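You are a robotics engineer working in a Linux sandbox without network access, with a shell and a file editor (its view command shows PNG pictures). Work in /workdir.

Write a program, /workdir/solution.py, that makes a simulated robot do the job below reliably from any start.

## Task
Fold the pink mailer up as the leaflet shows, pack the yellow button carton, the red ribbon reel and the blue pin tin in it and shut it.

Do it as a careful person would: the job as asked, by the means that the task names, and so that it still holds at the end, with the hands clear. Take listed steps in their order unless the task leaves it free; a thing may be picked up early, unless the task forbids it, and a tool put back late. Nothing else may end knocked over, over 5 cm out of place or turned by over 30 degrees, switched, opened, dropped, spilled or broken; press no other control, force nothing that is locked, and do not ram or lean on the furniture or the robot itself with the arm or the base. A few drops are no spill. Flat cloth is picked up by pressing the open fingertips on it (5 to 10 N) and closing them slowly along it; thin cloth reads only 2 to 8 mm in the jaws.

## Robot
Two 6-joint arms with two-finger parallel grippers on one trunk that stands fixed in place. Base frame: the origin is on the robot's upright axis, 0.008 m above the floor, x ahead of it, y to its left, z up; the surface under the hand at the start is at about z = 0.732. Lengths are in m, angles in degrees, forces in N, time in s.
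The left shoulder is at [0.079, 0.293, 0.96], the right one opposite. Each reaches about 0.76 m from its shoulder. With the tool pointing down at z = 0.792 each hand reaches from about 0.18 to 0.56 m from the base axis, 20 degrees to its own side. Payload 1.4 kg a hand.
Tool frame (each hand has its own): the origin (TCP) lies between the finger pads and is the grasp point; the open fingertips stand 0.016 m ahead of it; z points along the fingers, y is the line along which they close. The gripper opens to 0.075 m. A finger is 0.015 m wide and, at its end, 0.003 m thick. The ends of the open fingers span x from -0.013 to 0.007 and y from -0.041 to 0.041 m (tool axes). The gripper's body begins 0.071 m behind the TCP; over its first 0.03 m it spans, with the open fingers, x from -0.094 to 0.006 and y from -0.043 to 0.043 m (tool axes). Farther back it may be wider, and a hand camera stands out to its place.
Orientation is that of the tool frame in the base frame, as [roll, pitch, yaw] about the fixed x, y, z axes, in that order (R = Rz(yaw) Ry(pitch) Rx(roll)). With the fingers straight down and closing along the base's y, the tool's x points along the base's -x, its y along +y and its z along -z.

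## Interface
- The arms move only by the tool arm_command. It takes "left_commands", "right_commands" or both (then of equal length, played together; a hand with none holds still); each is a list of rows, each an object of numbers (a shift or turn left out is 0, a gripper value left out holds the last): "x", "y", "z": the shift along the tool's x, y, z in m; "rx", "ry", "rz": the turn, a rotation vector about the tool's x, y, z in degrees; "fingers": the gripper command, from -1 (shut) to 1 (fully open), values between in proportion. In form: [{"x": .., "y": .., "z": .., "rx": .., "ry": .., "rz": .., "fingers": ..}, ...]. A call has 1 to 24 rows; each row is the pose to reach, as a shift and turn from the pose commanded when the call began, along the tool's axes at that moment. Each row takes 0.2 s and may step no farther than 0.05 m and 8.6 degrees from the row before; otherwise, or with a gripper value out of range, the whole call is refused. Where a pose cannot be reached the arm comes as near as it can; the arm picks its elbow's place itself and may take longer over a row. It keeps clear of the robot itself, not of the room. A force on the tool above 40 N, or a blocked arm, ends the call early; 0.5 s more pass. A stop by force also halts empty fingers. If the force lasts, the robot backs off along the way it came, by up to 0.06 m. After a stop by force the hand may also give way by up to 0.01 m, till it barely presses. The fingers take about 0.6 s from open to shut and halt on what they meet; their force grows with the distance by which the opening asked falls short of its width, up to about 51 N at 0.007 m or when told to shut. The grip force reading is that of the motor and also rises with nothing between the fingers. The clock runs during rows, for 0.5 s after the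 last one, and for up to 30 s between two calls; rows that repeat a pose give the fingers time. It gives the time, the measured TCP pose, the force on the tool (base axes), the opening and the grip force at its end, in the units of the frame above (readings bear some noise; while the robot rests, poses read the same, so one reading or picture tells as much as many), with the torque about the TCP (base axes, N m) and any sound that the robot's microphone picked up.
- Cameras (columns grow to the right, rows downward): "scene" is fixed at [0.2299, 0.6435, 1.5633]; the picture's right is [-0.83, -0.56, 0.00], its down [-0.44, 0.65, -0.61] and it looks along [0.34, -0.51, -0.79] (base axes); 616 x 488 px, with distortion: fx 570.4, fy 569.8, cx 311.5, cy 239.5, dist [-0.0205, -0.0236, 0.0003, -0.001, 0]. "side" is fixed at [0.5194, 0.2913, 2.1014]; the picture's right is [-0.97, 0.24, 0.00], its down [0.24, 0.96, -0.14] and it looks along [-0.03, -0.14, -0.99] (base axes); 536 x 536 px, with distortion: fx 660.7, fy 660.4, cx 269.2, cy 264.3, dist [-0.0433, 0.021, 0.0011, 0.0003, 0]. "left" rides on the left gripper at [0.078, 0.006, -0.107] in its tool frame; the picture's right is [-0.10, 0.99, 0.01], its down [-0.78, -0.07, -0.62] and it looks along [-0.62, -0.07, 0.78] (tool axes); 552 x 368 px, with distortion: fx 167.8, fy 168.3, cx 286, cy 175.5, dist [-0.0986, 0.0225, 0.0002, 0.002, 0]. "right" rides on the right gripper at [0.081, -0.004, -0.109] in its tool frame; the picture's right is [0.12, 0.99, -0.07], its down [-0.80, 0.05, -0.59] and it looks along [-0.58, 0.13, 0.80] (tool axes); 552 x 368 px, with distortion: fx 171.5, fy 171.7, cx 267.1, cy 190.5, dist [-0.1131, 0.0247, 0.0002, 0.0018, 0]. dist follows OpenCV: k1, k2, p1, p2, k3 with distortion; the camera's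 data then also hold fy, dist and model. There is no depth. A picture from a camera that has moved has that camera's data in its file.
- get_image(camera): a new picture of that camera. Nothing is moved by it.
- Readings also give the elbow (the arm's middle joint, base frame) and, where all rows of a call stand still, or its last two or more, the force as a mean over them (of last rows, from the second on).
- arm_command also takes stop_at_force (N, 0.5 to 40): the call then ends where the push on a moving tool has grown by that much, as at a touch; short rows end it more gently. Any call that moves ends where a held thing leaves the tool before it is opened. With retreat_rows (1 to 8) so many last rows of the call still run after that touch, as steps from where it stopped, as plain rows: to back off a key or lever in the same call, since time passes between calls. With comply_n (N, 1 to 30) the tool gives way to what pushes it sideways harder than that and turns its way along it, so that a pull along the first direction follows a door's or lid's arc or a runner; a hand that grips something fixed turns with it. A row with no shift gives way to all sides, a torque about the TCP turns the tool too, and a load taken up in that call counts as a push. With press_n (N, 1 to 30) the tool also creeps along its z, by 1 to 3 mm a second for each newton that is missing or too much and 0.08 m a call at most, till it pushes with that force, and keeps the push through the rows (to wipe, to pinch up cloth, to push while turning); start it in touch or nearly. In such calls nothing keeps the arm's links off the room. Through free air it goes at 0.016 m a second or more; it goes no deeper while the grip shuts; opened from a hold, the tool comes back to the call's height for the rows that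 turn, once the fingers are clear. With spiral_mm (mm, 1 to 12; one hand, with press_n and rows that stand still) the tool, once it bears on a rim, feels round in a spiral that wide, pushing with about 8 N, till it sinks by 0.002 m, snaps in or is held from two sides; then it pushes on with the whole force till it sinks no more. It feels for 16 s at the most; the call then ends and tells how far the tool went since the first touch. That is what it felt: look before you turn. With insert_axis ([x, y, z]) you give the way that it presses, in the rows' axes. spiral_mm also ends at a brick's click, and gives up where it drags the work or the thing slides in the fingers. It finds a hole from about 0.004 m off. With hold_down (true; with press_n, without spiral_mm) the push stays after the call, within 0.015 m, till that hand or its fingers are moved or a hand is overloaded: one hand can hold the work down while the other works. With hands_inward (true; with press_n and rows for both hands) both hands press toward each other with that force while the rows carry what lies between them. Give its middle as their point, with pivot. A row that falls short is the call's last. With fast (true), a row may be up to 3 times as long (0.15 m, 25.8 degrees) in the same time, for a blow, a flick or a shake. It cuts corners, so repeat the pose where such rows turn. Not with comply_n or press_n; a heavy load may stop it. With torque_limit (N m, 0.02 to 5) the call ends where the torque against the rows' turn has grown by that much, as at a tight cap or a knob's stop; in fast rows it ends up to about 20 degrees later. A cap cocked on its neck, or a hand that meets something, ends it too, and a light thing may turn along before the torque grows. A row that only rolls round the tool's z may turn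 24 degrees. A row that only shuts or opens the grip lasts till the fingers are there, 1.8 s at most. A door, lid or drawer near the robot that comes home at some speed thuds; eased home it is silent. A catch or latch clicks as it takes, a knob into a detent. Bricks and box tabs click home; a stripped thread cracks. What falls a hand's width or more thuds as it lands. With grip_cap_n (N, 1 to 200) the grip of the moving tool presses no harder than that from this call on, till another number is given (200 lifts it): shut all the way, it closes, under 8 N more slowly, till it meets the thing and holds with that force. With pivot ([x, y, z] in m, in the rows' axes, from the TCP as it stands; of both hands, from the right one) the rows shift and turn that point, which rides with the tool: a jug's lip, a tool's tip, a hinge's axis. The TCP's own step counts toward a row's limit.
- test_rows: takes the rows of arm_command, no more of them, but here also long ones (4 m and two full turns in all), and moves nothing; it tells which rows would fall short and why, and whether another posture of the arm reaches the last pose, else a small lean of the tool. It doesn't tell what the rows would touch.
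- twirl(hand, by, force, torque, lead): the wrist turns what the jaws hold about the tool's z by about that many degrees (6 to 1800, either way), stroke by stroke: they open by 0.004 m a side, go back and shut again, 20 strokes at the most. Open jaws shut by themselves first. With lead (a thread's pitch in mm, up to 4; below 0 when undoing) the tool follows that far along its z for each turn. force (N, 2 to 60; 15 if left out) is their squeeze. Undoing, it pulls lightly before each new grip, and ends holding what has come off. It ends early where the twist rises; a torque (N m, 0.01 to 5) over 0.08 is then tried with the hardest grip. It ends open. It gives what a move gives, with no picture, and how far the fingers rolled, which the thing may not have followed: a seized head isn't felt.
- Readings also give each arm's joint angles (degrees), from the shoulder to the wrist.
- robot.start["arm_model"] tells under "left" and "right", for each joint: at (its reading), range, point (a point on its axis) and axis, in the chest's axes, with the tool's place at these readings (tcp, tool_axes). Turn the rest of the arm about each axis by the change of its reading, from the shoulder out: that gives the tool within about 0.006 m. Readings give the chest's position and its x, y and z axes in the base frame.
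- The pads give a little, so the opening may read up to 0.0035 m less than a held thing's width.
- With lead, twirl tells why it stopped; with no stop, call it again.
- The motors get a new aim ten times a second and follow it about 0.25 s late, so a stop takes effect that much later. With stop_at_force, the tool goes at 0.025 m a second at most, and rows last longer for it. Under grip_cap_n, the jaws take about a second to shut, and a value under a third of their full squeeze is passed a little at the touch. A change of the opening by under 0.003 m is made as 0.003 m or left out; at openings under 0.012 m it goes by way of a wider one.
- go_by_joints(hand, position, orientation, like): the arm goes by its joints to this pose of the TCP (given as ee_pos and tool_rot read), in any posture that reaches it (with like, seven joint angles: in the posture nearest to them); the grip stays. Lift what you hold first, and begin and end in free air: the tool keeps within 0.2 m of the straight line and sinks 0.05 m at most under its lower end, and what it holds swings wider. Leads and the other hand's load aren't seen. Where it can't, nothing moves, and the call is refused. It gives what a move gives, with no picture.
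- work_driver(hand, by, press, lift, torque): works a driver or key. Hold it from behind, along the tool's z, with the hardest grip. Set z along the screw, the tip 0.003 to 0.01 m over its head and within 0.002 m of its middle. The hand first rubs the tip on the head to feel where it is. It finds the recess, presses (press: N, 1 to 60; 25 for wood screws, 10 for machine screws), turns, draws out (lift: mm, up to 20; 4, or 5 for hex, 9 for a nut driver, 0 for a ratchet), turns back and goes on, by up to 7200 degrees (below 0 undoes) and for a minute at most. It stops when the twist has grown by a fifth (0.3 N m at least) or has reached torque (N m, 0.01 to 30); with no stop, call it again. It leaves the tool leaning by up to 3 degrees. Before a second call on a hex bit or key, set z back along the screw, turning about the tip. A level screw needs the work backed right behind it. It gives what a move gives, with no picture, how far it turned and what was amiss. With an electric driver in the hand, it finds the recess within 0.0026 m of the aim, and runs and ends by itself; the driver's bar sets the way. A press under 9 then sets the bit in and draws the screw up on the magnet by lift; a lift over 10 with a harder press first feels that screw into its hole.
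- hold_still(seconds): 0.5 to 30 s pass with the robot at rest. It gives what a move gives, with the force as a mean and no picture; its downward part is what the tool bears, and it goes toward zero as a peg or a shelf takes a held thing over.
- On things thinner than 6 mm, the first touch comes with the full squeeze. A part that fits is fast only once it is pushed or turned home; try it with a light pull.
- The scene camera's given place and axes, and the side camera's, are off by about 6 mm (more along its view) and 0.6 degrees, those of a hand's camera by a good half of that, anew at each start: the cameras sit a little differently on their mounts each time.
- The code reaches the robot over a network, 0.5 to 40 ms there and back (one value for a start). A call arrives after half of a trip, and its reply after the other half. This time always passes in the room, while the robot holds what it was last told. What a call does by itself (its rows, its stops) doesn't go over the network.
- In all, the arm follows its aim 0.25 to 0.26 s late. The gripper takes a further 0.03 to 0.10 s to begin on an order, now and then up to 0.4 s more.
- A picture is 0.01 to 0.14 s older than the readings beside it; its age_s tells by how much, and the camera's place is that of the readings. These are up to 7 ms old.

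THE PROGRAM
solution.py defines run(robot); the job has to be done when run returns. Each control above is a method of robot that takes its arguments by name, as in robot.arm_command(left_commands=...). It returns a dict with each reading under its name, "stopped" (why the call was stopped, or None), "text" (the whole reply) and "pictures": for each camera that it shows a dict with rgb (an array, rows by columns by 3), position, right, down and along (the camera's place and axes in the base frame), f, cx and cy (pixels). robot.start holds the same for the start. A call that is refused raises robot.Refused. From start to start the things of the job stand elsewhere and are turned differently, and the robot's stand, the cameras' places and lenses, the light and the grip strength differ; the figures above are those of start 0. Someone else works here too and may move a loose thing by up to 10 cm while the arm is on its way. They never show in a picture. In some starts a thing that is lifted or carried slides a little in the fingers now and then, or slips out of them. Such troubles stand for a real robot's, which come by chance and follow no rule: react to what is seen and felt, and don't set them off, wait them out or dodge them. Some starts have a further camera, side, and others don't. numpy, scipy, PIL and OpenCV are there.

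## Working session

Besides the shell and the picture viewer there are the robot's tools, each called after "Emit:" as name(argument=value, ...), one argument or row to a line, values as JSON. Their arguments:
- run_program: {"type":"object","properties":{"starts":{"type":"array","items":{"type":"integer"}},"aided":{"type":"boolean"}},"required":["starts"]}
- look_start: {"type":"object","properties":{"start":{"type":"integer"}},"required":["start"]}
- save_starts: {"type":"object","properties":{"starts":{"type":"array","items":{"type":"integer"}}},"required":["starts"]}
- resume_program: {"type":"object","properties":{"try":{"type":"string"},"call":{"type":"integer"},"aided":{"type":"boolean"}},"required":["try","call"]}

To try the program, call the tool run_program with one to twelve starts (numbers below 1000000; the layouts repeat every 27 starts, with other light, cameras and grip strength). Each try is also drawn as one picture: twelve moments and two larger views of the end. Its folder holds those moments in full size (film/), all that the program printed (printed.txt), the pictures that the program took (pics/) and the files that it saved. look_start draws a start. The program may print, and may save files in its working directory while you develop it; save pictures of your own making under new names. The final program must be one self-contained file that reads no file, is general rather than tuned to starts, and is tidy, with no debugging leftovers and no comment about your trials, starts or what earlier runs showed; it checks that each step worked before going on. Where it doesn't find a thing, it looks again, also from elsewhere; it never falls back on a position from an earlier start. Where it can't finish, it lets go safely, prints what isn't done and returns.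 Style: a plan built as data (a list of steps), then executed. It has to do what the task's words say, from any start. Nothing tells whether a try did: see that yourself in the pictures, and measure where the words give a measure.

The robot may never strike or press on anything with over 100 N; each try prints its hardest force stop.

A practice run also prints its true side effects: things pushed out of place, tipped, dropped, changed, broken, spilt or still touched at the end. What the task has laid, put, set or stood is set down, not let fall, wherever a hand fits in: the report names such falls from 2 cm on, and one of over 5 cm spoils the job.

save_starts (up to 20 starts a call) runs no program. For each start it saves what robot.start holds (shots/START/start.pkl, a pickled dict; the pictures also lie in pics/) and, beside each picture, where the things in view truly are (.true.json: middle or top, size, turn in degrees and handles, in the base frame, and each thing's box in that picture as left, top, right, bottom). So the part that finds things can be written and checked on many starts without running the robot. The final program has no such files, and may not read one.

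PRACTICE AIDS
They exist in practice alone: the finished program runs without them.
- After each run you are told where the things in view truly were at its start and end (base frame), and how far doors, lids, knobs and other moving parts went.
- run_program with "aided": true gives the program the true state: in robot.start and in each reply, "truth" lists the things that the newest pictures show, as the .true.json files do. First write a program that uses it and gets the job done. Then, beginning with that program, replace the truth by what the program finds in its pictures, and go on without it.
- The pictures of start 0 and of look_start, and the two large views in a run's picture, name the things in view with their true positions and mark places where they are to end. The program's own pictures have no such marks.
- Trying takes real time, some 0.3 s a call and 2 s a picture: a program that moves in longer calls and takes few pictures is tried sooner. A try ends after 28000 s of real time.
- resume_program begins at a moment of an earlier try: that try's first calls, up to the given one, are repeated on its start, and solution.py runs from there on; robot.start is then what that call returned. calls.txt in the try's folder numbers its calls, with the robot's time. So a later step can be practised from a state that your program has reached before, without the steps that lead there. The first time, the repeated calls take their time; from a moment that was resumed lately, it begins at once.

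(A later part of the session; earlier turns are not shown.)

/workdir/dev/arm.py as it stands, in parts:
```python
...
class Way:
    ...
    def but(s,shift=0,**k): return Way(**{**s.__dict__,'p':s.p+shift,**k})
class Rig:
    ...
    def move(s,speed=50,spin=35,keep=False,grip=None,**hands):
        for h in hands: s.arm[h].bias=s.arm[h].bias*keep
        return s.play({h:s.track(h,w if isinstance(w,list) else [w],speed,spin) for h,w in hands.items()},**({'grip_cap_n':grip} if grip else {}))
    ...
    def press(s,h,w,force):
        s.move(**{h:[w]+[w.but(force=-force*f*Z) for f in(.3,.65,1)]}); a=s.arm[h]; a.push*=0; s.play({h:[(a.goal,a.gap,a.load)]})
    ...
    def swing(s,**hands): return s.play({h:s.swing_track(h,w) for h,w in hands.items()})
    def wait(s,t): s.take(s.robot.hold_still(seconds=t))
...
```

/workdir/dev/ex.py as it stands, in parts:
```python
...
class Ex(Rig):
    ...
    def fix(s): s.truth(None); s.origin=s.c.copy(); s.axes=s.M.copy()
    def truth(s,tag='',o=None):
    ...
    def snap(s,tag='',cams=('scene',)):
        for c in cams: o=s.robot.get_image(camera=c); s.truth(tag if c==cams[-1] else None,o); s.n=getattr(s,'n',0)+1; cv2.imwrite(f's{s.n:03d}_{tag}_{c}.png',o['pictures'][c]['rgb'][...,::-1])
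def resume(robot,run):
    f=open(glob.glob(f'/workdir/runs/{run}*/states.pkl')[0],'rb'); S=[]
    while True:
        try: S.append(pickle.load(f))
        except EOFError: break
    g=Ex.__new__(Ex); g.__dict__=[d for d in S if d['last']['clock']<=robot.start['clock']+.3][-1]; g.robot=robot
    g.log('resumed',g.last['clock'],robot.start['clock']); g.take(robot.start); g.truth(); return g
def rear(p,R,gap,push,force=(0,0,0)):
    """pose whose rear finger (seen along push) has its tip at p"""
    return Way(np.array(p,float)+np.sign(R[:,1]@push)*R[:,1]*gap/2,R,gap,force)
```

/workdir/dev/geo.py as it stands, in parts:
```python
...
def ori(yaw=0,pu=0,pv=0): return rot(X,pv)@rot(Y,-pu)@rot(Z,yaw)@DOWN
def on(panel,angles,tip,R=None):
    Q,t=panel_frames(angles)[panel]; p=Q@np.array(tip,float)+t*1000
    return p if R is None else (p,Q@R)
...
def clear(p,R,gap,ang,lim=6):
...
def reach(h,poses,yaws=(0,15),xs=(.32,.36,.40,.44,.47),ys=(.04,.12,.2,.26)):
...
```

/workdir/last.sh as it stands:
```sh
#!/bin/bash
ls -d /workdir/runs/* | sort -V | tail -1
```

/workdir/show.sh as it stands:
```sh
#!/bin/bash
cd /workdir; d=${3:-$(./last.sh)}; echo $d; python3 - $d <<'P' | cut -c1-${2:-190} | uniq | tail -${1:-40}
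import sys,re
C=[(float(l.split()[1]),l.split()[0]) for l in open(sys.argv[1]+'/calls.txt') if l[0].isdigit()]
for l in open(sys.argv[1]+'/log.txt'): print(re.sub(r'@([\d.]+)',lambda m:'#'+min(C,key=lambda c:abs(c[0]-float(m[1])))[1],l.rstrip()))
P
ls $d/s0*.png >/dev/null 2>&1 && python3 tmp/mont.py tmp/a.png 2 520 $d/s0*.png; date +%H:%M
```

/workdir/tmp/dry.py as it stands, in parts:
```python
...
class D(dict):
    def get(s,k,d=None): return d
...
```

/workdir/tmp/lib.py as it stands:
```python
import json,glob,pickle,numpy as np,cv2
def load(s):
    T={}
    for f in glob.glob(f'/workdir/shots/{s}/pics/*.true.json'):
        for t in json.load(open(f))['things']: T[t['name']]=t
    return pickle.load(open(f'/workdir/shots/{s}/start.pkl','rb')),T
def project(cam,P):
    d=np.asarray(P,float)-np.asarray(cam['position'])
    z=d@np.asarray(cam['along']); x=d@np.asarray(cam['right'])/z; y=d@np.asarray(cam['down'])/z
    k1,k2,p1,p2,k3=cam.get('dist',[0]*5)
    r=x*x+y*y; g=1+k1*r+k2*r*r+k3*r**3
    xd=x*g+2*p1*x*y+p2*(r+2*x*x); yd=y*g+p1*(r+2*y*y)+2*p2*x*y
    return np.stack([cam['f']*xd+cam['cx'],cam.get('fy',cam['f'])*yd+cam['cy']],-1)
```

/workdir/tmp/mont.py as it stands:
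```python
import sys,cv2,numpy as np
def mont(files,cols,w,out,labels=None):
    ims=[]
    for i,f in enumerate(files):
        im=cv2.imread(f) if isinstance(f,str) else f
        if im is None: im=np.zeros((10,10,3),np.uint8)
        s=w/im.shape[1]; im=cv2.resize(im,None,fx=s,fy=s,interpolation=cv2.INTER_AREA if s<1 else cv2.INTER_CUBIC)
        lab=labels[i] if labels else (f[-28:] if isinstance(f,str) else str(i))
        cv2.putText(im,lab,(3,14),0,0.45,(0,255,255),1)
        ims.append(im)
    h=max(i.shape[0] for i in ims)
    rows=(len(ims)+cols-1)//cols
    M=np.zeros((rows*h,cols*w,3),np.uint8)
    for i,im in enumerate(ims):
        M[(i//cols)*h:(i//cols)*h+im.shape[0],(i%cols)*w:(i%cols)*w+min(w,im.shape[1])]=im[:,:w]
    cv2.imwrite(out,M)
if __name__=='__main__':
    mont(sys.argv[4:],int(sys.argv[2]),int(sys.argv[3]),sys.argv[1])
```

```bash
cd /workdir && cat > tmp/r.py <<'E'
import sys; sys.path[:0]=['/workdir/dev']
from geo import *
import itertools
def sweep(p,R,gap,angs,lim=15):
    out={}
    for a in angs:
        for k,v in clear(np.array(p,float),R,gap,a,lim).items(): out[k]=min(v,out.get(k,99))
    return {k:v for k,v in out.items() if not(k[0]=='f' and k[3:] in('base','outerR'))}
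angs=[dict(front=87,fearR=-13,back=t) for t in range(30,151,6)]
for (u,v),yaw,pu,pv in (((-45,-86),0,0,55),((-45,-86),-20,0,50),((-45,-86),-35,0,50),((-40,-86),-50,0,50),((-35,-86),-70,0,48),((-45,-86),-20,10,55),((-45,-86),-20,-10,55),((-10,-86),-20,0,55),((-10,-86),-50,0,50)):
    R=ori(yaw,pu,pv); print(u,v,yaw,pu,pv,sweep((u,v,2),R,0,angs))
reach('right',[(np.array((-45,-86,2)),ori(-20,0,52))],yaws=(0,),xs=(.36,.39,.42))
for pu in(0,15,30): reach('left',[(on('lid',dict(back=t),(190,110,-4)),ori(0,pu if t<60 else 0,-50)) for t in(5,30,60,90,120,147)],yaws=(0,),xs=(.36,.39,.42))
E
python3 tmp/r.py
```

```text
-45 -86 0 0 55 {'f+>front': 10, 'f->front': 10, 'f+>fearR': 10, 'f->fearR': 10, 'body z': 17, 'body>wingR': -1, 'body>bearR': 15, 'f+>wingR': 1, 'f->wingR': 15}
-45 -86 -20 0 50 {'f+>front': 10, 'f->front': 8, 'f+>fearR': 10, 'f->fearR': 8, 'body>innerR': 1, 'body z': 2, 'body>bearR': 14, 'body>wingR': -1, 'f+>wingR': -1, 'f->wingR': 11}
-45 -86 -35 0 50 {'f+>front': 10, 'f->front': 8, 'f+>fearR': 10, 'f->fearR': 8, 'body>innerR': -1, 'body z': -10, 'motor z': 34, 'body>wingR': -1, 'f+>wingR': -1, 'f->wingR': 9}
-40 -86 -50 0 50 {'f->front': 12, 'f->fearR': 11, 'f+>topR': 15, 'f->topR': 10, 'body>innerR': -1, 'f->innerR': 12, 'body z': -18, 'motor z': 28, 'body>wingR': 2, 'f+>wingR': -1, 'f->wingR': 6}
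-35 -86 -70 0 48 {'f->fearR': 14, 'f+>topR': 11, 'f->topR': 9, 'f+>innerR': 12, 'body>innerR': -1, 'f->innerR': 10, 'body z': -16, 'motor z': 27, 'body>wingR': 10, 'f+>wingR': -1, 'f->wingR': 2}
-45 -86 -20 10 55 {'f+>front': 9, 'f->front': 7, 'f+>fearR': 8, 'f->fearR': 4, 'body>innerR': -1, 'body z': -1, 'motor z': 35, 'body>wingR': 3, 'f+>wingR': 5}
-45 -86 -20 -10 55 {'f+>front': 10, 'f->front': 9, 'f+>fearR': 11, 'f->fearR': 10, 'body>outerR': 13, 'body>topR': 9, 'body>innerR': 0, 'body z': -16, 'motor z': 26, 'body>bearR': 0, 'f+>bearR': 4, 'body>wingR': 1, 'f->bearR': 6, 'f+>wingR': -1, 'f->wingR': 13}
-10 -86 -20 0 55 {'body>innerR': -1, 'body z': -8, 'motor z': 32, 'body>bearR': 14, 'f+>bearR': -1, 'f->bearR': -1, 'body>wingR': 2, 'f+>wingR': 1, 'f->wingR': 13}
-10 -86 -50 0 50 {'f+>topR': 15, 'f->topR': 10, 'body>innerR': -1, 'f->innerR': 12, 'body z': -18, 'motor z': 28, 'body>bearR': 15, 'body>wingR': 9, 'f+>bearR': 0, 'f+>wingR': 4, 'f->bearR': 9, 'f->wingR': 7, 'f+>back': 13}
y 0.04        ok        ok        ok |
y 0.12        ok        ok        ok |
y 0.2        ok        ok        ok |
y 0.26        ok        ok        ok |
y 0.04        ok     22@0:     45@0: |
y 0.12     11@0:     31@0:     57@0: |
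y 0.2     51@1:    87@2:4     72@0: |
y 0.26 293@4:234   133@3:4   129@3:4 |
y 0.04        ok        ok        ok |
y 0.12        ok        ok 267@3:234 |
y 0.2    39@2:4 277@3:234    52@2:4 |
y 0.26 293@4:234   133@3:4   129@3:4 |
y 0.04        ok        ok        ok |
y 0.12        ok        ok 267@3:234 |
y 0.2    39@2:4 277@3:234     69@2: |
y 0.26 293@4:234   133@3:4 275@4:234 |
```

```bash
cd /workdir && cat > tmp/r.py <<'E'
import sys; sys.path[:0]=['/workdir/dev']
from geo import *
for pu,pv in((20,-40),(28,-45)): reach('left',[(on('lid',dict(back=t),(190,110,-4)),ori(0,pu,pv)) for t in(5,30,60,90,120,147)],yaws=(0,),xs=(.36,.39,.42),ys=(.04,.12,.2,.24))
reach('right',[(np.array((-59,-30,35)),rot(Y,-t)@ori(90,0,25)) for t in(0,25)],yaws=(0,),xs=(.36,.39,.42),ys=(.04,.12,.2,.24))
for t in(90,100,110): print(clear(np.array((-20,-40,2)),rot(Y,-10)@ori(90,0,20),0,dict(front=87,back=t),15))
E
python3 tmp/r.py
cat > solution.py <<'E'
import sys; sys.path[:0]=['/workdir/dev']
from ex import *
def run(robot):
    g=resume(robot,'052'); L=g.arm['left'].way.but(force=(0,0,0)); g.fix()
    g.move(left=[L,L.but(90*Z)])
    def F(th,r,gap,up=0): return Way(on('front',dict(front=th),(-59-r,-30,0))+up*Z,rot(Y,th-90)@ori(90,0,25),gap)
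    W=lambda th,v=110,f=0:Way(on('lid',dict(back=th),(190,v,-3)),ori(0,22,-42),0,f*rot(Y,-th)@Z)
    g.swing(left=W(3,175).but(60*Z))
    g.move(right=[F(87,75,30),F(87,32,30),F(87,32,0)],left=W(3,165),grip=40); g.truth('pinch')
    g.move(right=F(65,32,0,3)); g.snap('tilt',('left',))
    g.move(left=W(3,115)); g.truth('under')
    g.move(right=[F(80,32,0),F(80,32,30),F(80,80,30)]); g.truth('let go')
    H=Way((-20,-40,1),rot(Y,-10)@ori(90,0,20))
    g.move(right=H.but(80*Z)); g.press('right',H,20); g.snap('hold',('left',)); g.fix()
    for ts in((10,20),(30,40,50,60),(70,80,90,100)): g.move(80,left=[W(t,110,1.5) for t in ts]); g.truth(str(ts[-1]))
    g.snap('top',('left',))
    g.move(80,left=[W(t) for t in(80,60,45,35)]); g.snap('rel',('left',))
    g.move(right=[H,H.but(30*Z)]); H=Way((0,-125,1),ori(0,10,38))
    g.move(right=g.arm['right'].way.but(60*Z)); g.swing(right=H.but(90*Z)); g.press('right',H,20); g.truth('hold'); g.fix()
    for ts in((50,60,70,80,90),(100,110,120),(130,140),(147,)):
        g.move(80,left=[W(t,110,1.5) for t in ts]); g.truth(str(ts[-1]))
        if abs(g.yaw)>16: return
    g.wait(5); g.snap('over',('left',))
    g.move(80,left=[W(t) for t in(130,115,100,85,70)]); g.snap('rel',('left',))
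E
python3 tmp/dry.py 052 55
```

```text
y 0.04        ok        ok        ok |
y 0.12        ok        ok        ok |
y 0.2        ok        ok        ok |
y 0.24        ok        ok      3@0: |
y 0.04        ok        ok        ok |
y 0.12        ok        ok        ok |
y 0.2        ok        ok        ok |
y 0.24        ok        ok        ok |
y 0.04        ok        ok        ok |
y 0.12        ok        ok        ok |
y 0.2        ok        ok        ok |
y 0.24        ok        ok 365@1:234 |
{'f->base': -1, 'f+>base': -1, 'body>front': 12, 'f+>front': 12}
{'f->base': -1, 'f+>base': -1, 'body>front': 12, 'f+>front': 12}
{'f->base': -1, 'f+>base': -1, 'body>front': 12, 'f+>front': 12, 'motor>lid': 14, 'body>lid': 5, 'motor>tuck': 6, 'body>wingR': 11}
dry ok
```

Emit:
resume_program(
  try="052_start7",
  call=55,
  aided=true,
)

```text
start 7: the program ran to its end; ended at 116 s after 30 calls; force stops 0; side effects: notions mailer right side is still touched; picture: runs/053_start7/film.png
truly, at the start (base frame, m): pink mailer middle [0.348, 0.094, 0.741], turned -79.0 degrees; yellow button carton middle [0.457, -0.227, 0.757], turned 136.0 degrees; pink mailer inside top [0.352, 0.095, 0.742], turned -79.0 degrees; red ribbon reel middle [0.307, -0.225, 0.758], turned 7.0 degrees; blue pin tin middle [0.376, -0.238, 0.756], turned 52.0 degrees; pink mailer front wall middle [0.259, 0.077, 0.741], turned to 0.0 degrees (shut 90.0, open 0.0); pink mailer right front ear middle [0.283, -0.037, 0.741], turned to -0.0 degrees (shut 90.0, open 0.0); notions board middle [0.373, -0.232, 0.744], turned -87.0 degrees; pink mailer right outer wall middle [0.372, -0.028, 0.741], turned to -0.0 degrees (shut 90.0, open 0.0); pink mailer right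 wall top middle [0.379, -0.063, 0.741], turned to 0.0 degrees (shut 90.0, open 0.0); pink mailer right inner wall middle [0.385, -0.096, 0.741], turned to 0.0 degrees (shut 90.0, open 0.0); pink mailer left front ear middle [0.237, 0.191, 0.741], turned to -0.0 degrees (shut 90.0, open 0.0); pink mailer back wall middle [0.437, 0.112, 0.741], turned to -0.0 degrees (shut 90.0, open 0.0); pink mailer left outer wall middle [0.323, 0.217, 0.741], turned to -0.0 degrees (shut 90.0, open 0.0); pink mailer right back ear middle [0.458, -0.002, 0.741], turned to 0.0 degrees (shut 90.0, open 0.0); pink mailer left wall top middle [0.316, 0.251, 0.741], turned to 0.0 degrees (shut 90.0, open 0.0)
truly, at the end (base frame, m): pink mailer middle [0.37, 0.108, 0.741], turned -83.0 degrees; yellow button carton middle [0.457, -0.227, 0.757], turned 136.0 degrees; pink mailer inside top [0.374, 0.108, 0.743], turned -83.0 degrees; red ribbon reel middle [0.307, -0.225, 0.758], turned 7.0 degrees; blue pin tin middle [0.376, -0.238, 0.756], turned 52.0 degrees; pink mailer right outer wall middle [0.385, -0.017, 0.741], turned to -0.0 degrees (shut 90.0, open 0.0); pink mailer right wall top middle [0.389, -0.051, 0.741], turned to 0.2 degrees (shut 90.0, open 0.0); pink mailer right inner wall middle [0.392, -0.085, 0.741], turned to -0.0 degrees (shut 90.0, open 0.0); pink mailer right front ear middle [0.313, -0.015, 0.769], turned to -12.9 degrees (shut 90.0, open 0.0); pink mailer right back ear middle [0.472, 0.002, 0.741], turned to 0.1 degrees (shut 90.0, open 0.0); pink mailer left back ear middle [0.446, 0.233, 0.741], turned to 0.7 degrees (shut 90.0, open 0.0); pink mailer front wall middle [0.305, 0.1, 0.771], turned to 77.6 degrees (shut 90.0, open 0.0); pink mailer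 left lid wing middle [0.537, 0.233, 0.741], turned to 0.1 degrees (shut 90.0, open 0.0); pink mailer left outer wall middle [0.356, 0.232, 0.741], turned to 0.6 degrees (shut 90.0, open 0.0); pink mailer back wall middle [0.46, 0.118, 0.741], turned to -0.0 degrees (shut 90.0, open 0.0); pink mailer left wall top middle [0.352, 0.266, 0.742], turned to 0.1 degrees (shut 90.0, open 0.0)
truly, parts that move: pink mailer front wall turns from 90 (shut) to 0 (open) degrees: 0 at the start, 0 to 147 on the way, 77.6 at the end; pink mailer right front ear turns from 90 (shut) to 0 (open) degrees: -0 at the start, -27.9 to -0 on the way, -12.9 at the end; pink mailer right outer wall turns from 90 (shut) to 0 (open) degrees: -0 at the start, -0 to 0.1 on the way, -0 at the end; pink mailer right wall top turns from 90 (shut) to 0 (open) degrees: 0 at the start, 0 to 0.2 on the way, 0.2 at the end; pink mailer right inner wall turns from 90 (shut) to 0 (open) degrees: 0 at the start, 0 to 0 on the way, -0 at the end; pink mailer left front ear turns from 90 (shut) to 0 (open) degrees: -0 at the start, -27.9 to -0 on the way, -9.9 at the end; pink mailer back wall turns from 90 (shut) to 0 (open) degrees: -0 at the start, -0 to -0 on the way, -0 at the end; pink mailer left outer wall turns from 90 (shut) to 0 (open) degrees: -0 at the start, -0 to 0.7 on the way, 0.6 at the end
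```

```bash
cd /workdir && ./show.sh 30
```

```text
/workdir/runs/053_start7
resumed 63.8 63.8
 #55 c 0,0,0 6,0 fearL=-13 fearR=-13 front=87 | l 29,-14,-3 e-6,1,-4 F-3,-0,21 g0 r -54,-24,91 e2,1,2 F1,-1,-2 g50
pinch #58 c 0,0,0 6,0  | l 188,164,2 e-2,-1,-2 F-0,-0,2 g0 r -61,-31,30 e-0,-1,-2 F-1,-1,2 g2
tilt #59 c -6,-0,1 7,0 fearL=-11 front=67 | r -78,-32,30 e-5,-2,-2 F2,2,-2 g2
under #61 c -3,-3,1 6,1  | l 190,113,6 e0,-3,2 F4,1,-2 g0
let go #62 c -1,1,0 7,0 front=78 | r -72,-28,81 e1,2,2 F1,0,-1 g30
hold #65 c -1,1,0 7,0  | r -24,-45,-2 e-4,-5,-3 F-1,1,20 g0
20 #67 c 0,0,0 7,0  | l 183,106,46 e-0,-4,4 F3,1,-2 g0
60 #68 c 0,0,0 7,0  | l 121,108,112 e-6,-2,0 F3,-1,-1 g0
100 #69 c 0,0,0 7,0  | l 31,109,124 e-9,-1,-6 F3,-0,-0 g0
top #69 c 0,0,0 7,0  | l 31,109,124 e-9,-1,-6 F3,-0,-0 g0
rel #71 c 0,0,0 7,0  | l 166,109,72 e-3,-1,-1 F-4,0,1 g0
hold #77 c 0,0,0 7,0  | r -3,-128,-2 e-3,-3,-3 F-1,-1,21 g0
90 #78 c 0,0,0 7,0  | l 54,110,127 e-8,-0,-4 F3,-0,0 g0
120 #79 c 0,0,0 7,0  | l -14,110,109 e-10,-0,-6 F3,-0,-0 g0
140 #80 c 0,0,0 7,0  | l -50,110,82 e-10,0,-5 F0,-1,1 g0
147 #81 c 0,0,0 7,0  | l -61,110,67 e-12,-0,-7 F-1,-1,2 g0
over #82 c 0,0,0 7,0  | l -61,110,67 e-11,0,-7 F-0,-1,3 g0
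rel #84 c 0,0,0 7,0  | l 104,109,124 e-2,-1,2 F-3,-1,-0 g0
12:13
```

View /workdir/tmp/a.png

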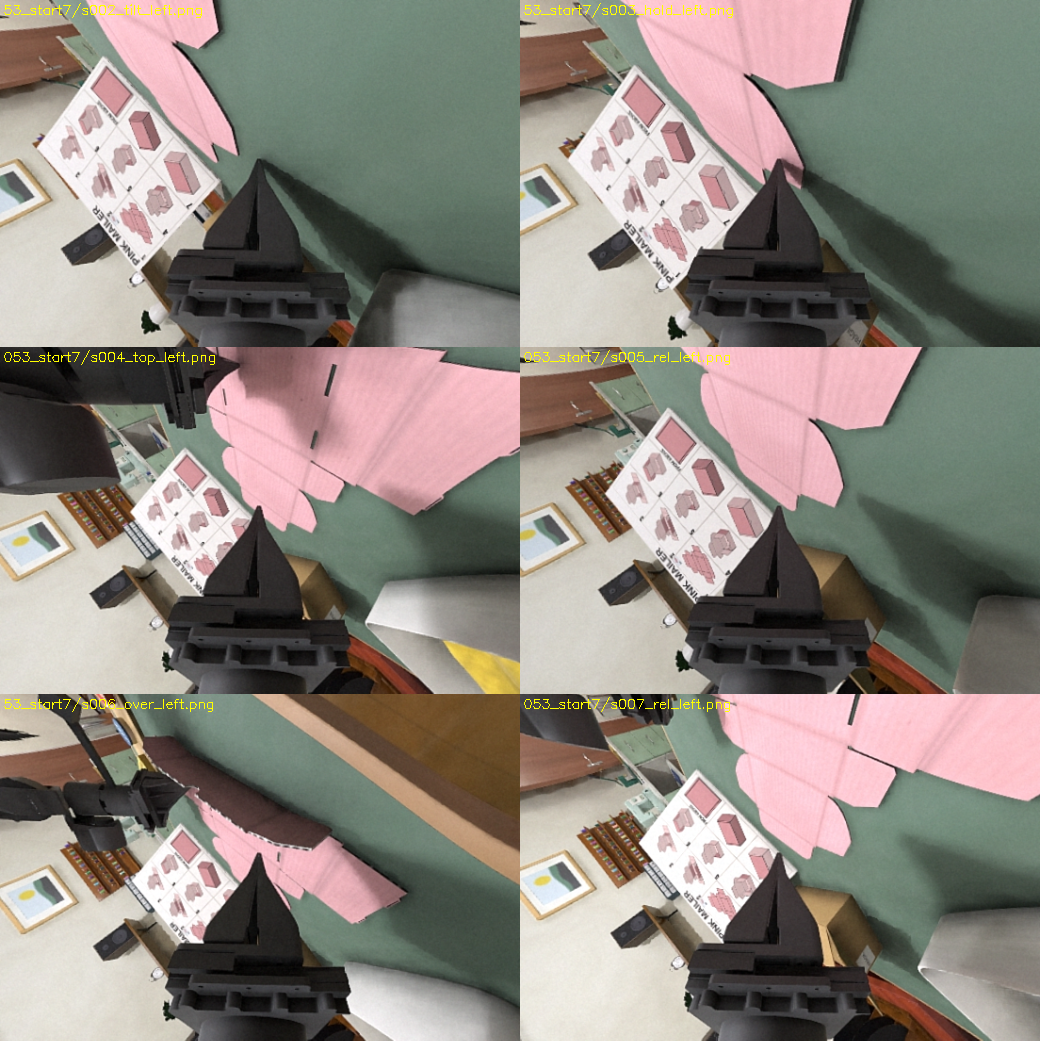

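```bash
cd /workdir && python3 - <<'E'
s=open('solution.py').read()
s=s.replace("""    g.move(right=F(65,32,0,3)); g.snap('tilt',('left',))
""","""    w=F(87,32,0); Q=rot((.834,.552,0),8); c=np.array((53,-223,0))
    g.move(right=Way(c+Q@(w.p-c),Q@w.R)); g.snap('tilt',('left',))
""").replace("F(80,32,0),F(80,32,30),F(80,80,30)","F(87,34,0),F(87,34,30),F(87,80,30)").replace("""    g.snap('top',('left',))
""","""    g.snap('top',('left',))
    if g.ang.get('back',99)<20: return
""")
open('solution.py','w').write(s)
E
python3 tmp/dry.py 052 55
```

```text
dry ok
```

Emit:
resume_program(
  try="052_start7",
  call=55,
  aided=true,
)

```text
start 7: the program ran to its end; ended at 88 s after 15 calls; force stops 0; side effects: notions mailer is still touched; picture: runs/054_start7/film.png
truly, at the start (base frame, m): pink mailer middle [0.348, 0.094, 0.741], turned -79.0 degrees; yellow button carton middle [0.457, -0.227, 0.757], turned 136.0 degrees; pink mailer inside top [0.352, 0.095, 0.742], turned -79.0 degrees; red ribbon reel middle [0.307, -0.225, 0.758], turned 7.0 degrees; blue pin tin middle [0.376, -0.238, 0.756], turned 52.0 degrees; pink mailer front wall middle [0.259, 0.077, 0.741], turned to 0.0 degrees (shut 90.0, open 0.0); pink mailer right front ear middle [0.283, -0.037, 0.741], turned to -0.0 degrees (shut 90.0, open 0.0); notions board middle [0.373, -0.232, 0.744], turned -87.0 degrees; pink mailer right outer wall middle [0.372, -0.028, 0.741], turned to -0.0 degrees (shut 90.0, open 0.0); pink mailer right wall top middle [0.379, -0.063, 0.741], turned to 0.0 degrees (shut 90.0, open 0.0); pink mailer right inner wall middle [0.385, -0.096, 0.741], turned to 0.0 degrees (shut 90.0, open 0.0); pink mailer left front ear middle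 [0.237, 0.191, 0.741], turned to -0.0 degrees (shut 90.0, open 0.0); pink mailer back wall middle [0.437, 0.112, 0.741], turned to -0.0 degrees (shut 90.0, open 0.0); pink mailer left outer wall middle [0.323, 0.217, 0.741], turned to -0.0 degrees (shut 90.0, open 0.0); pink mailer right back ear middle [0.458, -0.002, 0.741], turned to 0.0 degrees (shut 90.0, open 0.0); pink mailer left wall top middle [0.316, 0.251, 0.741], turned to 0.0 degrees (shut 90.0, open 0.0)
truly, at the end (base frame, m): pink mailer middle [0.374, 0.095, 0.741], turned -87.0 degrees; yellow button carton middle [0.457, -0.227, 0.757], turned 136.0 degrees; pink mailer inside top [0.378, 0.096, 0.742], turned -87.0 degrees; red ribbon reel middle [0.307, -0.225, 0.758], turned 7.0 degrees; blue pin tin middle [0.376, -0.238, 0.756], turned 52.0 degrees; pink mailer front wall middle [0.313, 0.092, 0.772], turned to 86.7 degrees (shut 90.0, open 0.0); pink mailer right front ear middle [0.313, -0.023, 0.771], turned to -12.9 degrees (shut 90.0, open 0.0); pink mailer right outer wall middle [0.38, -0.029, 0.741], turned to 0.5 degrees (shut 90.0, open 0.0); pink mailer back wall middle [0.464, 0.1, 0.741], turned to -0.0 degrees (shut 90.0, open 0.0); pink mailer right wall top middle [0.382, -0.064, 0.742], turned to 0.1 degrees (shut 90.0, open 0.0); pink mailer right back ear middle [0.469, -0.016, 0.741], turned to 0.6 degrees (shut 90.0, open 0.0); pink mailer left outer wall middle [0.367, 0.22, 0.741], turned to 0.5 degrees (shut 90.0, open 0.0); pink mailer left front ear middle [0.301, 0.207, 0.771], turned to -12.9 degrees (shut 90.0, open 0.0); pink mailer left wall top middle [0.365, 0.255, 0.742], turned to 0.1 degrees (shut 90.0, open 0.0); pink mailer left back ear middle [0.457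, 0.216, 0.741], turned to 0.0 degrees (shut 90.0, open 0.0); pink mailer left inner wall middle [0.363, 0.289, 0.742], turned to 0.0 degrees (shut 90.0, open 0.0)
truly, parts that move: pink mailer front wall turns from 90 (shut) to 0 (open) degrees: 0 at the start, 0 to 86.9 on the way, 86.7 at the end; pink mailer right front ear turns from 90 (shut) to 0 (open) degrees: -0 at the start, -12.9 to -0 on the way, -12.9 at the end; pink mailer right outer wall turns from 90 (shut) to 0 (open) degrees: -0 at the start, -0 to 0.8 on the way, 0.5 at the end; pink mailer right wall top turns from 90 (shut) to 0 (open) degrees: 0 at the start, 0 to 0.1 on the way, 0.1 at the end; pink mailer right inner wall turns from 90 (shut) to 0 (open) degrees: 0 at the start, 0 to 0 on the way, -0 at the end; pink mailer left front ear turns from 90 (shut) to 0 (open) degrees: -0 at the start, -12.9 to -0 on the way, -12.9 at the end; pink mailer back wall turns from 90 (shut) to 0 (open) degrees: -0 at the start, -0 to 0.4 on the way, -0 at the end; pink mailer left outer wall turns from 90 (shut) to 0 (open) degrees: -0 at the start, -0.1 to 0.5 on the way, 0.5 at the end
```

```bash
cd /workdir && ./show.sh 30
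```

```text
/workdir/runs/054_start7
resumed 63.8 63.8
 #55 c 0,0,0 6,0 fearL=-13 fearR=-13 front=87 | l 29,-14,-3 e-6,1,-4 F-3,-0,21 g0 r -54,-24,91 e2,1,2 F1,-1,-2 g50
pinch #58 c 0,0,0 6,0  | l 187,165,2 e-3,-0,-2 F1,1,3 g0 r -61,-31,30 e-0,-1,-2 F-1,-1,2 g2
tilt #59 c 3,-3,30 6,8  | r -55,-37,62 e2,-2,-1 F3,2,-1 g2
under #61 c 2,-5,29 6,8  | l 189,114,3 e-1,-1,-1 F4,1,-2 g0
let go #62 c 2,-12,0 3,0 wingL=2 | r -63,-29,81 e0,1,1 F1,0,-3 g30
hold #65 c 2,-12,0 3,0  | r -23,-45,-2 e-3,-5,-3 F-1,0,20 g0
20 #67 c 0,0,0 3,0  | l 183,108,47 e0,-2,5 F4,1,-1 g0
60 #68 c 0,0,0 3,0  | l 121,109,111 e-6,-1,-1 F4,-1,0 g0
100 #69 c 0,0,0 3,0  | l 29,109,126 e-10,-1,-4 F2,0,-0 g0
top #69 c 0,0,0 3,0  | l 29,109,126 e-10,-1,-4 F2,0,-0 g0
12:15
```

View /workdir/tmp/a.png

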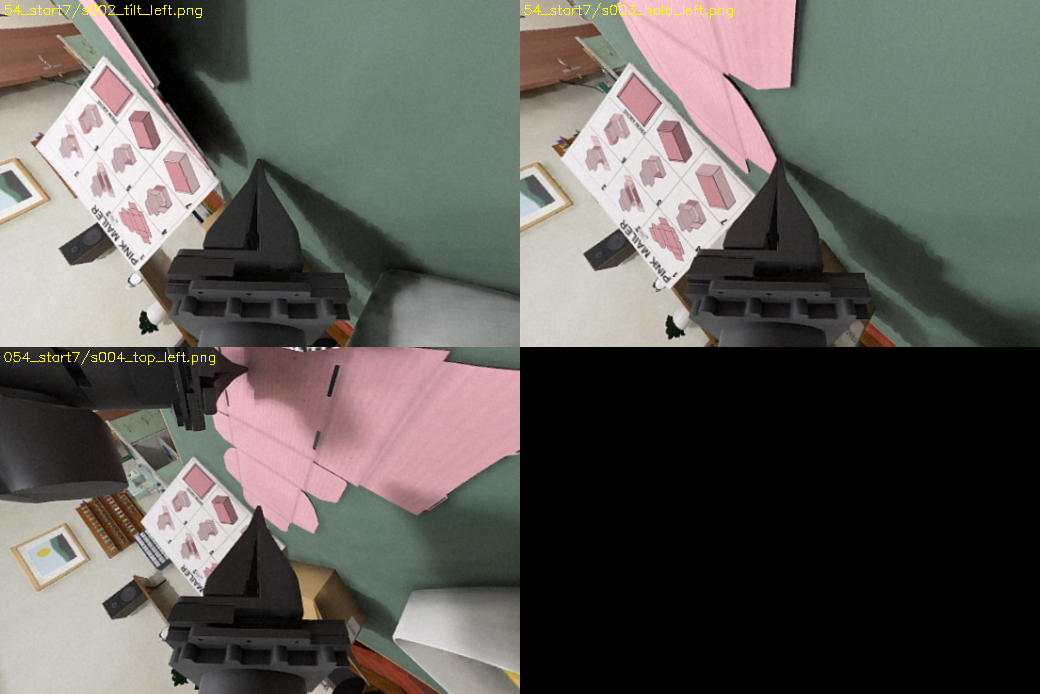

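```bash
cd /workdir && cat >> dev/ex.py <<'E'
def unit(v): v=np.array(v,float); return v/np.linalg.norm(v)
def fork(d,y):
    """hand whose wrist lies along d from the tip and whose +y is nearest to y"""
    z=-unit(d); y=unit(y-(y@z)*z); return np.stack([np.cross(y,z),y,z],1)
E
cat > solution.py <<'E'
import sys; sys.path[:0]=['/workdir/dev']
from ex import *
def run(robot):
    g=resume(robot,'052'); L=g.arm['left'].way.but(force=(0,0,0)); g.fix()
    g.move(left=[L,L.but(90*Z)])
    def F(th,r,gap,up=0): return Way(on('front',dict(front=th),(-59-r,-30,0))+up*Z,rot(Y,th-90)@ori(90,0,25),gap)
    W=lambda th,v=110,f=0:Way(on('lid',dict(back=th),(190,v,-3)),ori(0,22,-42),0,f*rot(Y,-th)@Z)
    def K(th,v=110,f=0,gap=50):
        n=rot(Y,-th)@Z; t=min(1,th/90); return rear(on('lid',dict(back=th),(192,v,-3)),fork(np.array((-.3,.83,.47))*(1-t)+t*np.array((-.37,.62,.69)),-n),gap,n,f*n)
    g.swing(left=K(4,175).but(60*Z))
    g.move(right=[F(87,75,30),F(87,32,30),F(87,32,0)],left=K(4,165),grip=40); g.truth('pinch')
    w=F(87,32,0); Q=rot((.834,.552,0),8); c=np.array((53,-223,0))
    g.move(right=Way(c+Q@(w.p-c),Q@w.R)); g.truth('tilt')
    g.move(left=K(4,108)); g.truth('under')
    g.move(right=[F(87,34,0),F(87,34,30),F(87,80,30)]); g.truth('let go')
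    H=Way((-20,-40,1),rot(Y,-10)@ori(90,0,20))
    g.move(right=H.but(80*Z)); g.press('right',H,20); g.snap('hold',('left',)); g.fix()
    for ts in((10,20),(30,40,50,60),(70,80,90)): g.move(80,left=[K(t,108,1.5) for t in ts]); g.truth(str(ts[-1]))
    g.snap('top',('left',))
    if g.ang.get('back',99)<20: return
    g.move(80,left=[K(t) for t in(75,60,45,35)]+[K(35,175),K(25,175,0,0)]); g.snap('rel',('left',))
    g.move(right=[H,H.but(90*Z)],left=[W(25,175),W(25)]); H=Way((0,-125,1),ori(0,10,38))
    g.swing(right=H.but(90*Z)); g.press('right',H,20); g.truth('hold'); g.fix()
    for ts in((40,50,60,70,80,90),(100,110,120),(130,140),(147,)):
        g.move(80,left=[W(t,110,1.2) for t in ts]); g.truth(str(ts[-1]))
        if abs(g.yaw)>16: return
    g.wait(5); g.snap('over',('left',))
    g.move(80,left=[W(t) for t in(130,115,100,85,70)]); g.snap('rel',('left',))
E
python3 tmp/dry.py 052 55
```

```text
dry ok
```

Emit:
resume_program(
  try="052_start7",
  call=55,
  aided=true,
)

```text
start 7: the program ran to its end; ended at 89 s after 14 calls; force stops 0; side effects: mailer was pushed out of place; notions mailer is still touched; picture: runs/055_start7/film.png
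truly, at the start (base frame, m): pink mailer middle [0.348, 0.094, 0.741], turned -79.0 degrees; yellow button carton middle [0.457, -0.227, 0.757], turned 136.0 degrees; pink mailer inside top [0.352, 0.095, 0.742], turned -79.0 degrees; red ribbon reel middle [0.307, -0.225, 0.758], turned 7.0 degrees; blue pin tin middle [0.376, -0.238, 0.756], turned 52.0 degrees; pink mailer front wall middle [0.259, 0.077, 0.741], turned to 0.0 degrees (shut 90.0, open 0.0); pink mailer right front ear middle [0.283, -0.037, 0.741], turned to -0.0 degrees (shut 90.0, open 0.0); notions board middle [0.373, -0.232, 0.744], turned -87.0 degrees; pink mailer right outer wall middle [0.372, -0.028, 0.741], turned to -0.0 degrees (shut 90.0, open 0.0); pink mailer right wall top middle [0.379, -0.063, 0.741], turned to 0.0 degrees (shut 90.0, open 0.0); pink mailer right inner wall middle [0.385, -0.096, 0.741], turned to 0.0 degrees (shut 90.0, open 0.0); pink mailer left front ear middle [0.237, 0.191, 0.741], turned to -0.0 degrees (shut 90.0, open 0.0); pink mailer back wall middle [0.437, 0.112, 0.741], turned to -0.0 degrees (shut 90.0, open 0.0); pink mailer left outer wall middle [0.323, 0.217, 0.741], turned to -0.0 degrees (shut 90.0, open 0.0); pink mailer right back ear middle [0.458, -0.002, 0.741], turned to 0.0 degrees (shut 90.0, open 0.0); pink mailer left wall top middle [0.316, 0.251, 0.741], turned to 0.0 degrees (shut 90.0, open 0.0)
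truly, at the end (base frame, m): pink mailer middle [0.368, 0.102, 0.741], turned -84.0 degrees; yellow button carton middle [0.457, -0.227, 0.757], turned 136.0 degrees; pink mailer inside top [0.372, 0.102, 0.742], turned -84.0 degrees; red ribbon reel middle [0.307, -0.225, 0.758], turned 7.0 degrees; blue pin tin middle [0.376, -0.238, 0.756], turned 52.0 degrees; pink mailer front wall middle [0.307, 0.095, 0.772], turned to 85.8 degrees (shut 90.0, open 0.0); pink mailer right outer wall middle [0.381, -0.023, 0.741], turned to 0.2 degrees (shut 90.0, open 0.0); pink mailer right front ear middle [0.313, -0.02, 0.771], turned to -12.9 degrees (shut 90.0, open 0.0); pink mailer back wall middle [0.458, 0.111, 0.741], turned to -0.0 degrees (shut 90.0, open 0.0); pink mailer right wall top middle [0.385, -0.057, 0.741], turned to 0.1 degrees (shut 90.0, open 0.0); pink mailer right back ear middle [0.469, -0.005, 0.741], turned to 0.5 degrees (shut 90.0, open 0.0); pink mailer left outer wall middle [0.355, 0.226, 0.741], turned to 0.0 degrees (shut 90.0, open 0.0); pink mailer left front ear middle [0.29, 0.21, 0.771], turned to -12.9 degrees (shut 90.0, open 0.0); pink mailer left wall top middle [0.352, 0.261, 0.741], turned to 0.1 degrees (shut 90.0, open 0.0); pink mailer left back ear middle [0.445, 0.226, 0.741], turned to 0.0 degrees (shut 90.0, open 0.0); pink mailer right inner wall middle [0.388, -0.092, 0.741], turned to -0.0 degrees (shut 90.0, open 0.0)
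truly, parts that move: pink mailer front wall turns from 90 (shut) to 0 (open) degrees: 0 at the start, 0 to 87 on the way, 85.8 at the end; pink mailer right front ear turns from 90 (shut) to 0 (open) degrees: -0 at the start, -12.9 to -0 on the way, -12.9 at the end; pink mailer right outer wall turns from 90 (shut) to 0 (open) degrees: -0 at the start, -0 to 0.8 on the way, 0.2 at the end; pink mailer right wall top turns from 90 (shut) to 0 (open) degrees: 0 at the start, 0 to 0.1 on the way, 0.1 at the end; pink mailer right inner wall turns from 90 (shut) to 0 (open) degrees: 0 at the start, 0 to 0 on the way, -0 at the end; pink mailer left front ear turns from 90 (shut) to 0 (open) degrees: -0 at the start, -12.9 to -0 on the way, -12.9 at the end; pink mailer back wall turns from 90 (shut) to 0 (open) degrees: -0 at the start, -0 to 1.1 on the way, -0 at the end; pink mailer left outer wall turns from 90 (shut) to 0 (open) degrees: -0 at the start, -0 to -0 on the way, 0 at the end
```

```bash
cd /workdir && ./show.sh 30
```

```text
/workdir/runs/055_start7
resumed 63.8 63.8
 #55 c 0,0,0 6,0 fearL=-13 fearR=-13 front=87 | l 29,-14,-3 e-6,1,-4 F-3,-0,21 g0 r -54,-24,91 e2,1,2 F1,-1,-2 g50
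pinch #58 c 0,0,0 6,0  | l 207,156,51 e13,3,23 F-3,1,8 g52 r -61,-31,31 e-0,-1,-1 F-1,-1,3 g2
tilt #59 c 1,-2,30 6,8  | r -57,-36,62 e0,-1,-0 F2,2,-1 g2
under #60 c -1,-13,26 4,7  | l 209,103,49 e14,7,21 F3,3,2 g51
let go #61 c -4,-5,0 6,0  | r -62,-29,81 e1,1,2 F-0,-1,-2 g30
hold #64 c -4,-5,0 6,0  | r -23,-44,-2 e-3,-4,-3 F-1,-0,21 g0
20 #66 c 0,0,0 6,0  | l 180,88,73 e-0,-5,11 F5,1,-2 g51
60 #67 c 0,0,0 6,0  | l 102,92,118 e-5,-3,1 F3,1,-0 g51
90 #68 c 0,0,0 6,0  | l 30,101,121 e-9,-1,-5 F3,1,-1 g51
top #68 c 0,0,0 6,0  | l 30,101,121 e-9,-1,-5 F3,1,-1 g51
12:17
```

View /workdir/runs/055_start7/film.png

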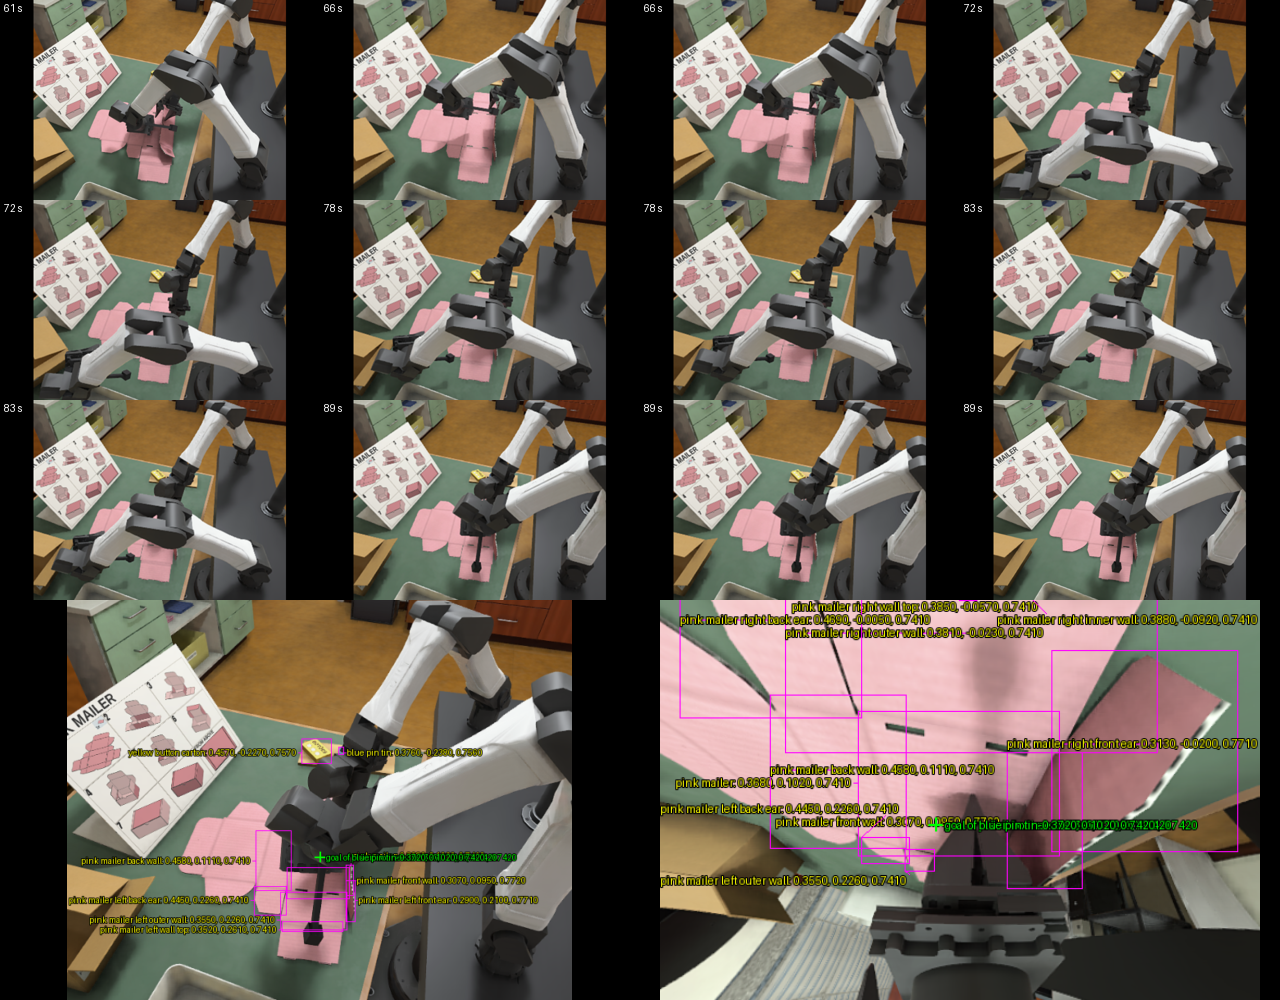

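```bash
cd /workdir && cat >> dev/ex.py <<'E'
FLIP=np.diag([1.,-1,1])
def mir(w): return [mir(x) for x in w] if isinstance(w,list) else Way(FLIP@w.p,FLIP@w.R@FLIP,w.gap,FLIP@w.force)
E
cat > solution.py <<'E'
import sys; sys.path[:0]=['/workdir/dev']
from ex import *
def run(robot):
    g=resume(robot,'052'); L=g.arm['left'].way.but(force=(0,0,0)); g.fix()
    g.move(left=[L,L.but(90*Z)])
    def F(th,r,gap,up=0): return mir(Way(on('front',dict(front=th),(-59-r,-30,0))+up*Z,rot(Y,th-90)@ori(90,0,20),gap))
    W=lambda th,v=110,f=0:mir(Way(on('lid',dict(back=th),(190,v,-3)),ori(0,22,-42),0,f*rot(Y,-th)@Z))
    def K(th,v=110,f=0,gap=50):
        n=rot(Y,-th)@Z; t=min(1,th/90); return mir(rear(on('lid',dict(back=th),(192,v,-3)),fork(np.array((-.3,.83,.47))*(1-t)+t*np.array((-.37,.62,.69)),-n),gap,n,f*n))
    g.swing(right=K(4,165).but(80*Z)); g.swing(left=F(87,100,30))
    g.move(left=[F(87,75,30),F(87,32,30),F(87,32,0)],right=K(4,160),grip=40); g.truth('pinch')
    w=F(87,32,0); Q=rot((.834,-.552,0),-8); c=np.array((53,223,0))
    g.move(left=Way(c+Q@(w.p-c),Q@w.R)); g.truth('tilt')
    g.move(right=K(4,108)); g.truth('under')
    g.move(left=[F(87,34,0),F(87,34,30),F(87,80,30)]); g.truth('let go')
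    H=mir(Way((-20,-20,1),rot(Y,-10)@ori(90,0,20)))
    g.move(left=H.but(80*Z)); g.press('left',H,20); g.snap('hold',('right',)); g.fix()
    for ts in((10,20),(30,40,50,60),(70,80,90)): g.move(80,right=[K(t,108,1.5) for t in ts]); g.truth(str(ts[-1]))
    g.snap('top',('scene',))
    if g.ang.get('back',99)<20: return
    g.move(80,right=[K(t) for t in(75,60,45,35)]+[K(35,185),K(25,175,0,0)]); g.snap('rel',('right',))
    g.move(left=[H,H.but(90*Z)],right=[W(25,175),W(25)]); H=Way((0,125,1),ori(0,10,-38))
    g.swing(left=H.but(90*Z)); g.press('left',H,20); g.truth('hold'); g.fix()
    for ts in((40,50,60,70,80,90),(100,110,120),(130,140),(147,)):
        g.move(80,right=[W(t,110,1.2) for t in ts]); g.truth(str(ts[-1]))
        if abs(g.yaw)>16: return
    g.wait(5); g.snap('over',('left',))
    g.move(80,right=[W(t) for t in(130,115,100,85,70)]); g.snap('rel',('scene','right'))
E
python3 tmp/dry.py 052 55
```

```text
dry ok
```

Emit:
resume_program(
  try="052_start7",
  call=55,
  aided=true,
)

```text
start 7: the program ran to its end; ended at 92 s after 15 calls; force stops 0; side effects: notions mailer is still touched; picture: runs/056_start7/film.png
truly, at the start (base frame, m): pink mailer middle [0.348, 0.094, 0.741], turned -79.0 degrees; yellow button carton middle [0.457, -0.227, 0.757], turned 136.0 degrees; pink mailer inside top [0.352, 0.095, 0.742], turned -79.0 degrees; red ribbon reel middle [0.307, -0.225, 0.758], turned 7.0 degrees; blue pin tin middle [0.376, -0.238, 0.756], turned 52.0 degrees; pink mailer front wall middle [0.259, 0.077, 0.741], turned to 0.0 degrees (shut 90.0, open 0.0); pink mailer right front ear middle [0.283, -0.037, 0.741], turned to -0.0 degrees (shut 90.0, open 0.0); notions board middle [0.373, -0.232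, 0.744], turned -87.0 degrees; pink mailer right outer wall middle [0.372, -0.028, 0.741], turned to -0.0 degrees (shut 90.0, open 0.0); pink mailer right wall top middle [0.379, -0.063, 0.741], turned to 0.0 degrees (shut 90.0, open 0.0); pink mailer right inner wall middle [0.385, -0.096, 0.741], turned to 0.0 degrees (shut 90.0, open 0.0); pink mailer left front ear middle [0.237, 0.191, 0.741], turned to -0.0 degrees (shut 90.0, open 0.0); pink mailer back wall middle [0.437, 0.112, 0.741], turned to -0.0 degrees (shut 90.0, open 0.0); pink mailer left outer wall middle [0.323, 0.217, 0.741], turned to -0.0 degrees (shut 90.0, open 0.0); pink mailer right back ear middle [0.458, -0.002, 0.741], turned to 0.0 degrees (shut 90.0, open 0.0); pink mailer left wall top middle [0.316, 0.251, 0.741], turned to 0.0 degrees (shut 90.0, open 0.0)
truly, at the end (base frame, m): pink mailer middle [0.373, 0.108, 0.741], turned -83.0 degrees; yellow button carton middle [0.457, -0.227, 0.757], turned 136.0 degrees; pink mailer inside top [0.377, 0.108, 0.742], turned -83.0 degrees; red ribbon reel middle [0.307, -0.225, 0.758], turned 7.0 degrees; blue pin tin middle [0.376, -0.238, 0.756], turned 52.0 degrees; pink mailer front wall middle [0.313, 0.1, 0.772], turned to 86.6 degrees (shut 90.0, open 0.0); pink mailer left front ear middle [0.293, 0.214, 0.771], turned to -12.9 degrees (shut 90.0, open 0.0); pink mailer left outer wall middle [0.358, 0.232, 0.741], turned to 0.7 degrees (shut 90.0, open 0.0); pink mailer back wall middle [0.463, 0.119, 0.744], turned to 5.2 degrees (shut 90.0, open 0.0); pink mailer right outer wall middle [0.388, -0.016, 0.741], turned to 0.1 degrees (shut 90.0, open 0.0); pink mailer right front ear middle [0.321, -0.015, 0.771], turned to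 -12.9 degrees (shut 90.0, open 0.0); pink mailer left wall top middle [0.354, 0.266, 0.742], turned to 0.5 degrees (shut 90.0, open 0.0); pink mailer right wall top middle [0.393, -0.051, 0.741], turned to 0.1 degrees (shut 90.0, open 0.0); pink mailer right back ear middle [0.476, 0.003, 0.744], turned to 0.0 degrees (shut 90.0, open 0.0); pink mailer left back ear middle [0.447, 0.234, 0.744], turned to 0.1 degrees (shut 90.0, open 0.0); pink mailer right inner wall middle [0.397, -0.085, 0.741], turned to -0.0 degrees (shut 90.0, open 0.0)
truly, parts that move: pink mailer front wall turns from 90 (shut) to 0 (open) degrees: 0 at the start, 0 to 86.9 on the way, 86.6 at the end; pink mailer right front ear turns from 90 (shut) to 0 (open) degrees: -0 at the start, -12.9 to -0 on the way, -12.9 at the end; pink mailer right outer wall turns from 90 (shut) to 0 (open) degrees: -0 at the start, -0 to 0.1 on the way, 0.1 at the end; pink mailer right wall top turns from 90 (shut) to 0 (open) degrees: 0 at the start, 0 to 0.1 on the way, 0.1 at the end; pink mailer right inner wall turns from 90 (shut) to 0 (open) degrees: 0 at the start, 0 to 0 on the way, -0 at the end; pink mailer left front ear turns from 90 (shut) to 0 (open) degrees: -0 at the start, -12.9 to -0 on the way, -12.9 at the end; pink mailer back wall turns from 90 (shut) to 0 (open) degrees: -0 at the start, -0 to 12.2 on the way, 5.2 at the end; pink mailer left outer wall turns from 90 (shut) to 0 (open) degrees: -0 at the start, -0 to 1.3 on the way, 0.7 at the end
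```

```bash
cd /workdir && ./show.sh 30
```

```text
/workdir/runs/056_start7
resumed 63.8 63.8
 #55 c 0,0,0 6,0 fearL=-13 fearR=-13 front=87 | l 29,-14,-3 e-6,1,-4 F-3,-0,21 g0 r -54,-24,91 e2,1,2 F1,-1,-2 g50
pinch #59 c -3,-1,0 6,0  | l -63,30,31 e-2,0,-1 F0,-0,2 g2 r 194,-149,26 e0,-0,-2 F-4,-1,1 g50
tilt #60 c 2,5,31 7,8  | l -57,38,63 e0,3,0 F0,-0,-2 g2
under #61 c 1,5,31 7,8  | r 193,-93,29 e-1,3,1 F-5,-1,2 g50
let go #62 c 2,-0,4 7,3 wingR=3 | l -62,28,82 e1,-2,2 F1,-0,-2 g30
hold #65 c 2,1,0 7,0 back=5 wingR=8 | l -24,23,-0 e-4,3,-1 F-2,1,23 g0
20 #67 c 0,0,0 7,0 back=12 lid=5 wingR=25 | r 178,-93,61 e-2,0,-1 F7,-1,-3 g50
60 #68 c 0,0,0 7,0 back=5 wingR=24 | r 101,-87,121 e-6,7,4 F4,1,0 g50
90 #69 c 0,0,0 7,0  | r 26,-99,120 e-13,3,-6 F3,1,-1 g50
top #69 c 0,0,0 7,0  | r 26,-99,120 e-13,3,-6 F3,1,-1 g50
12:19
```

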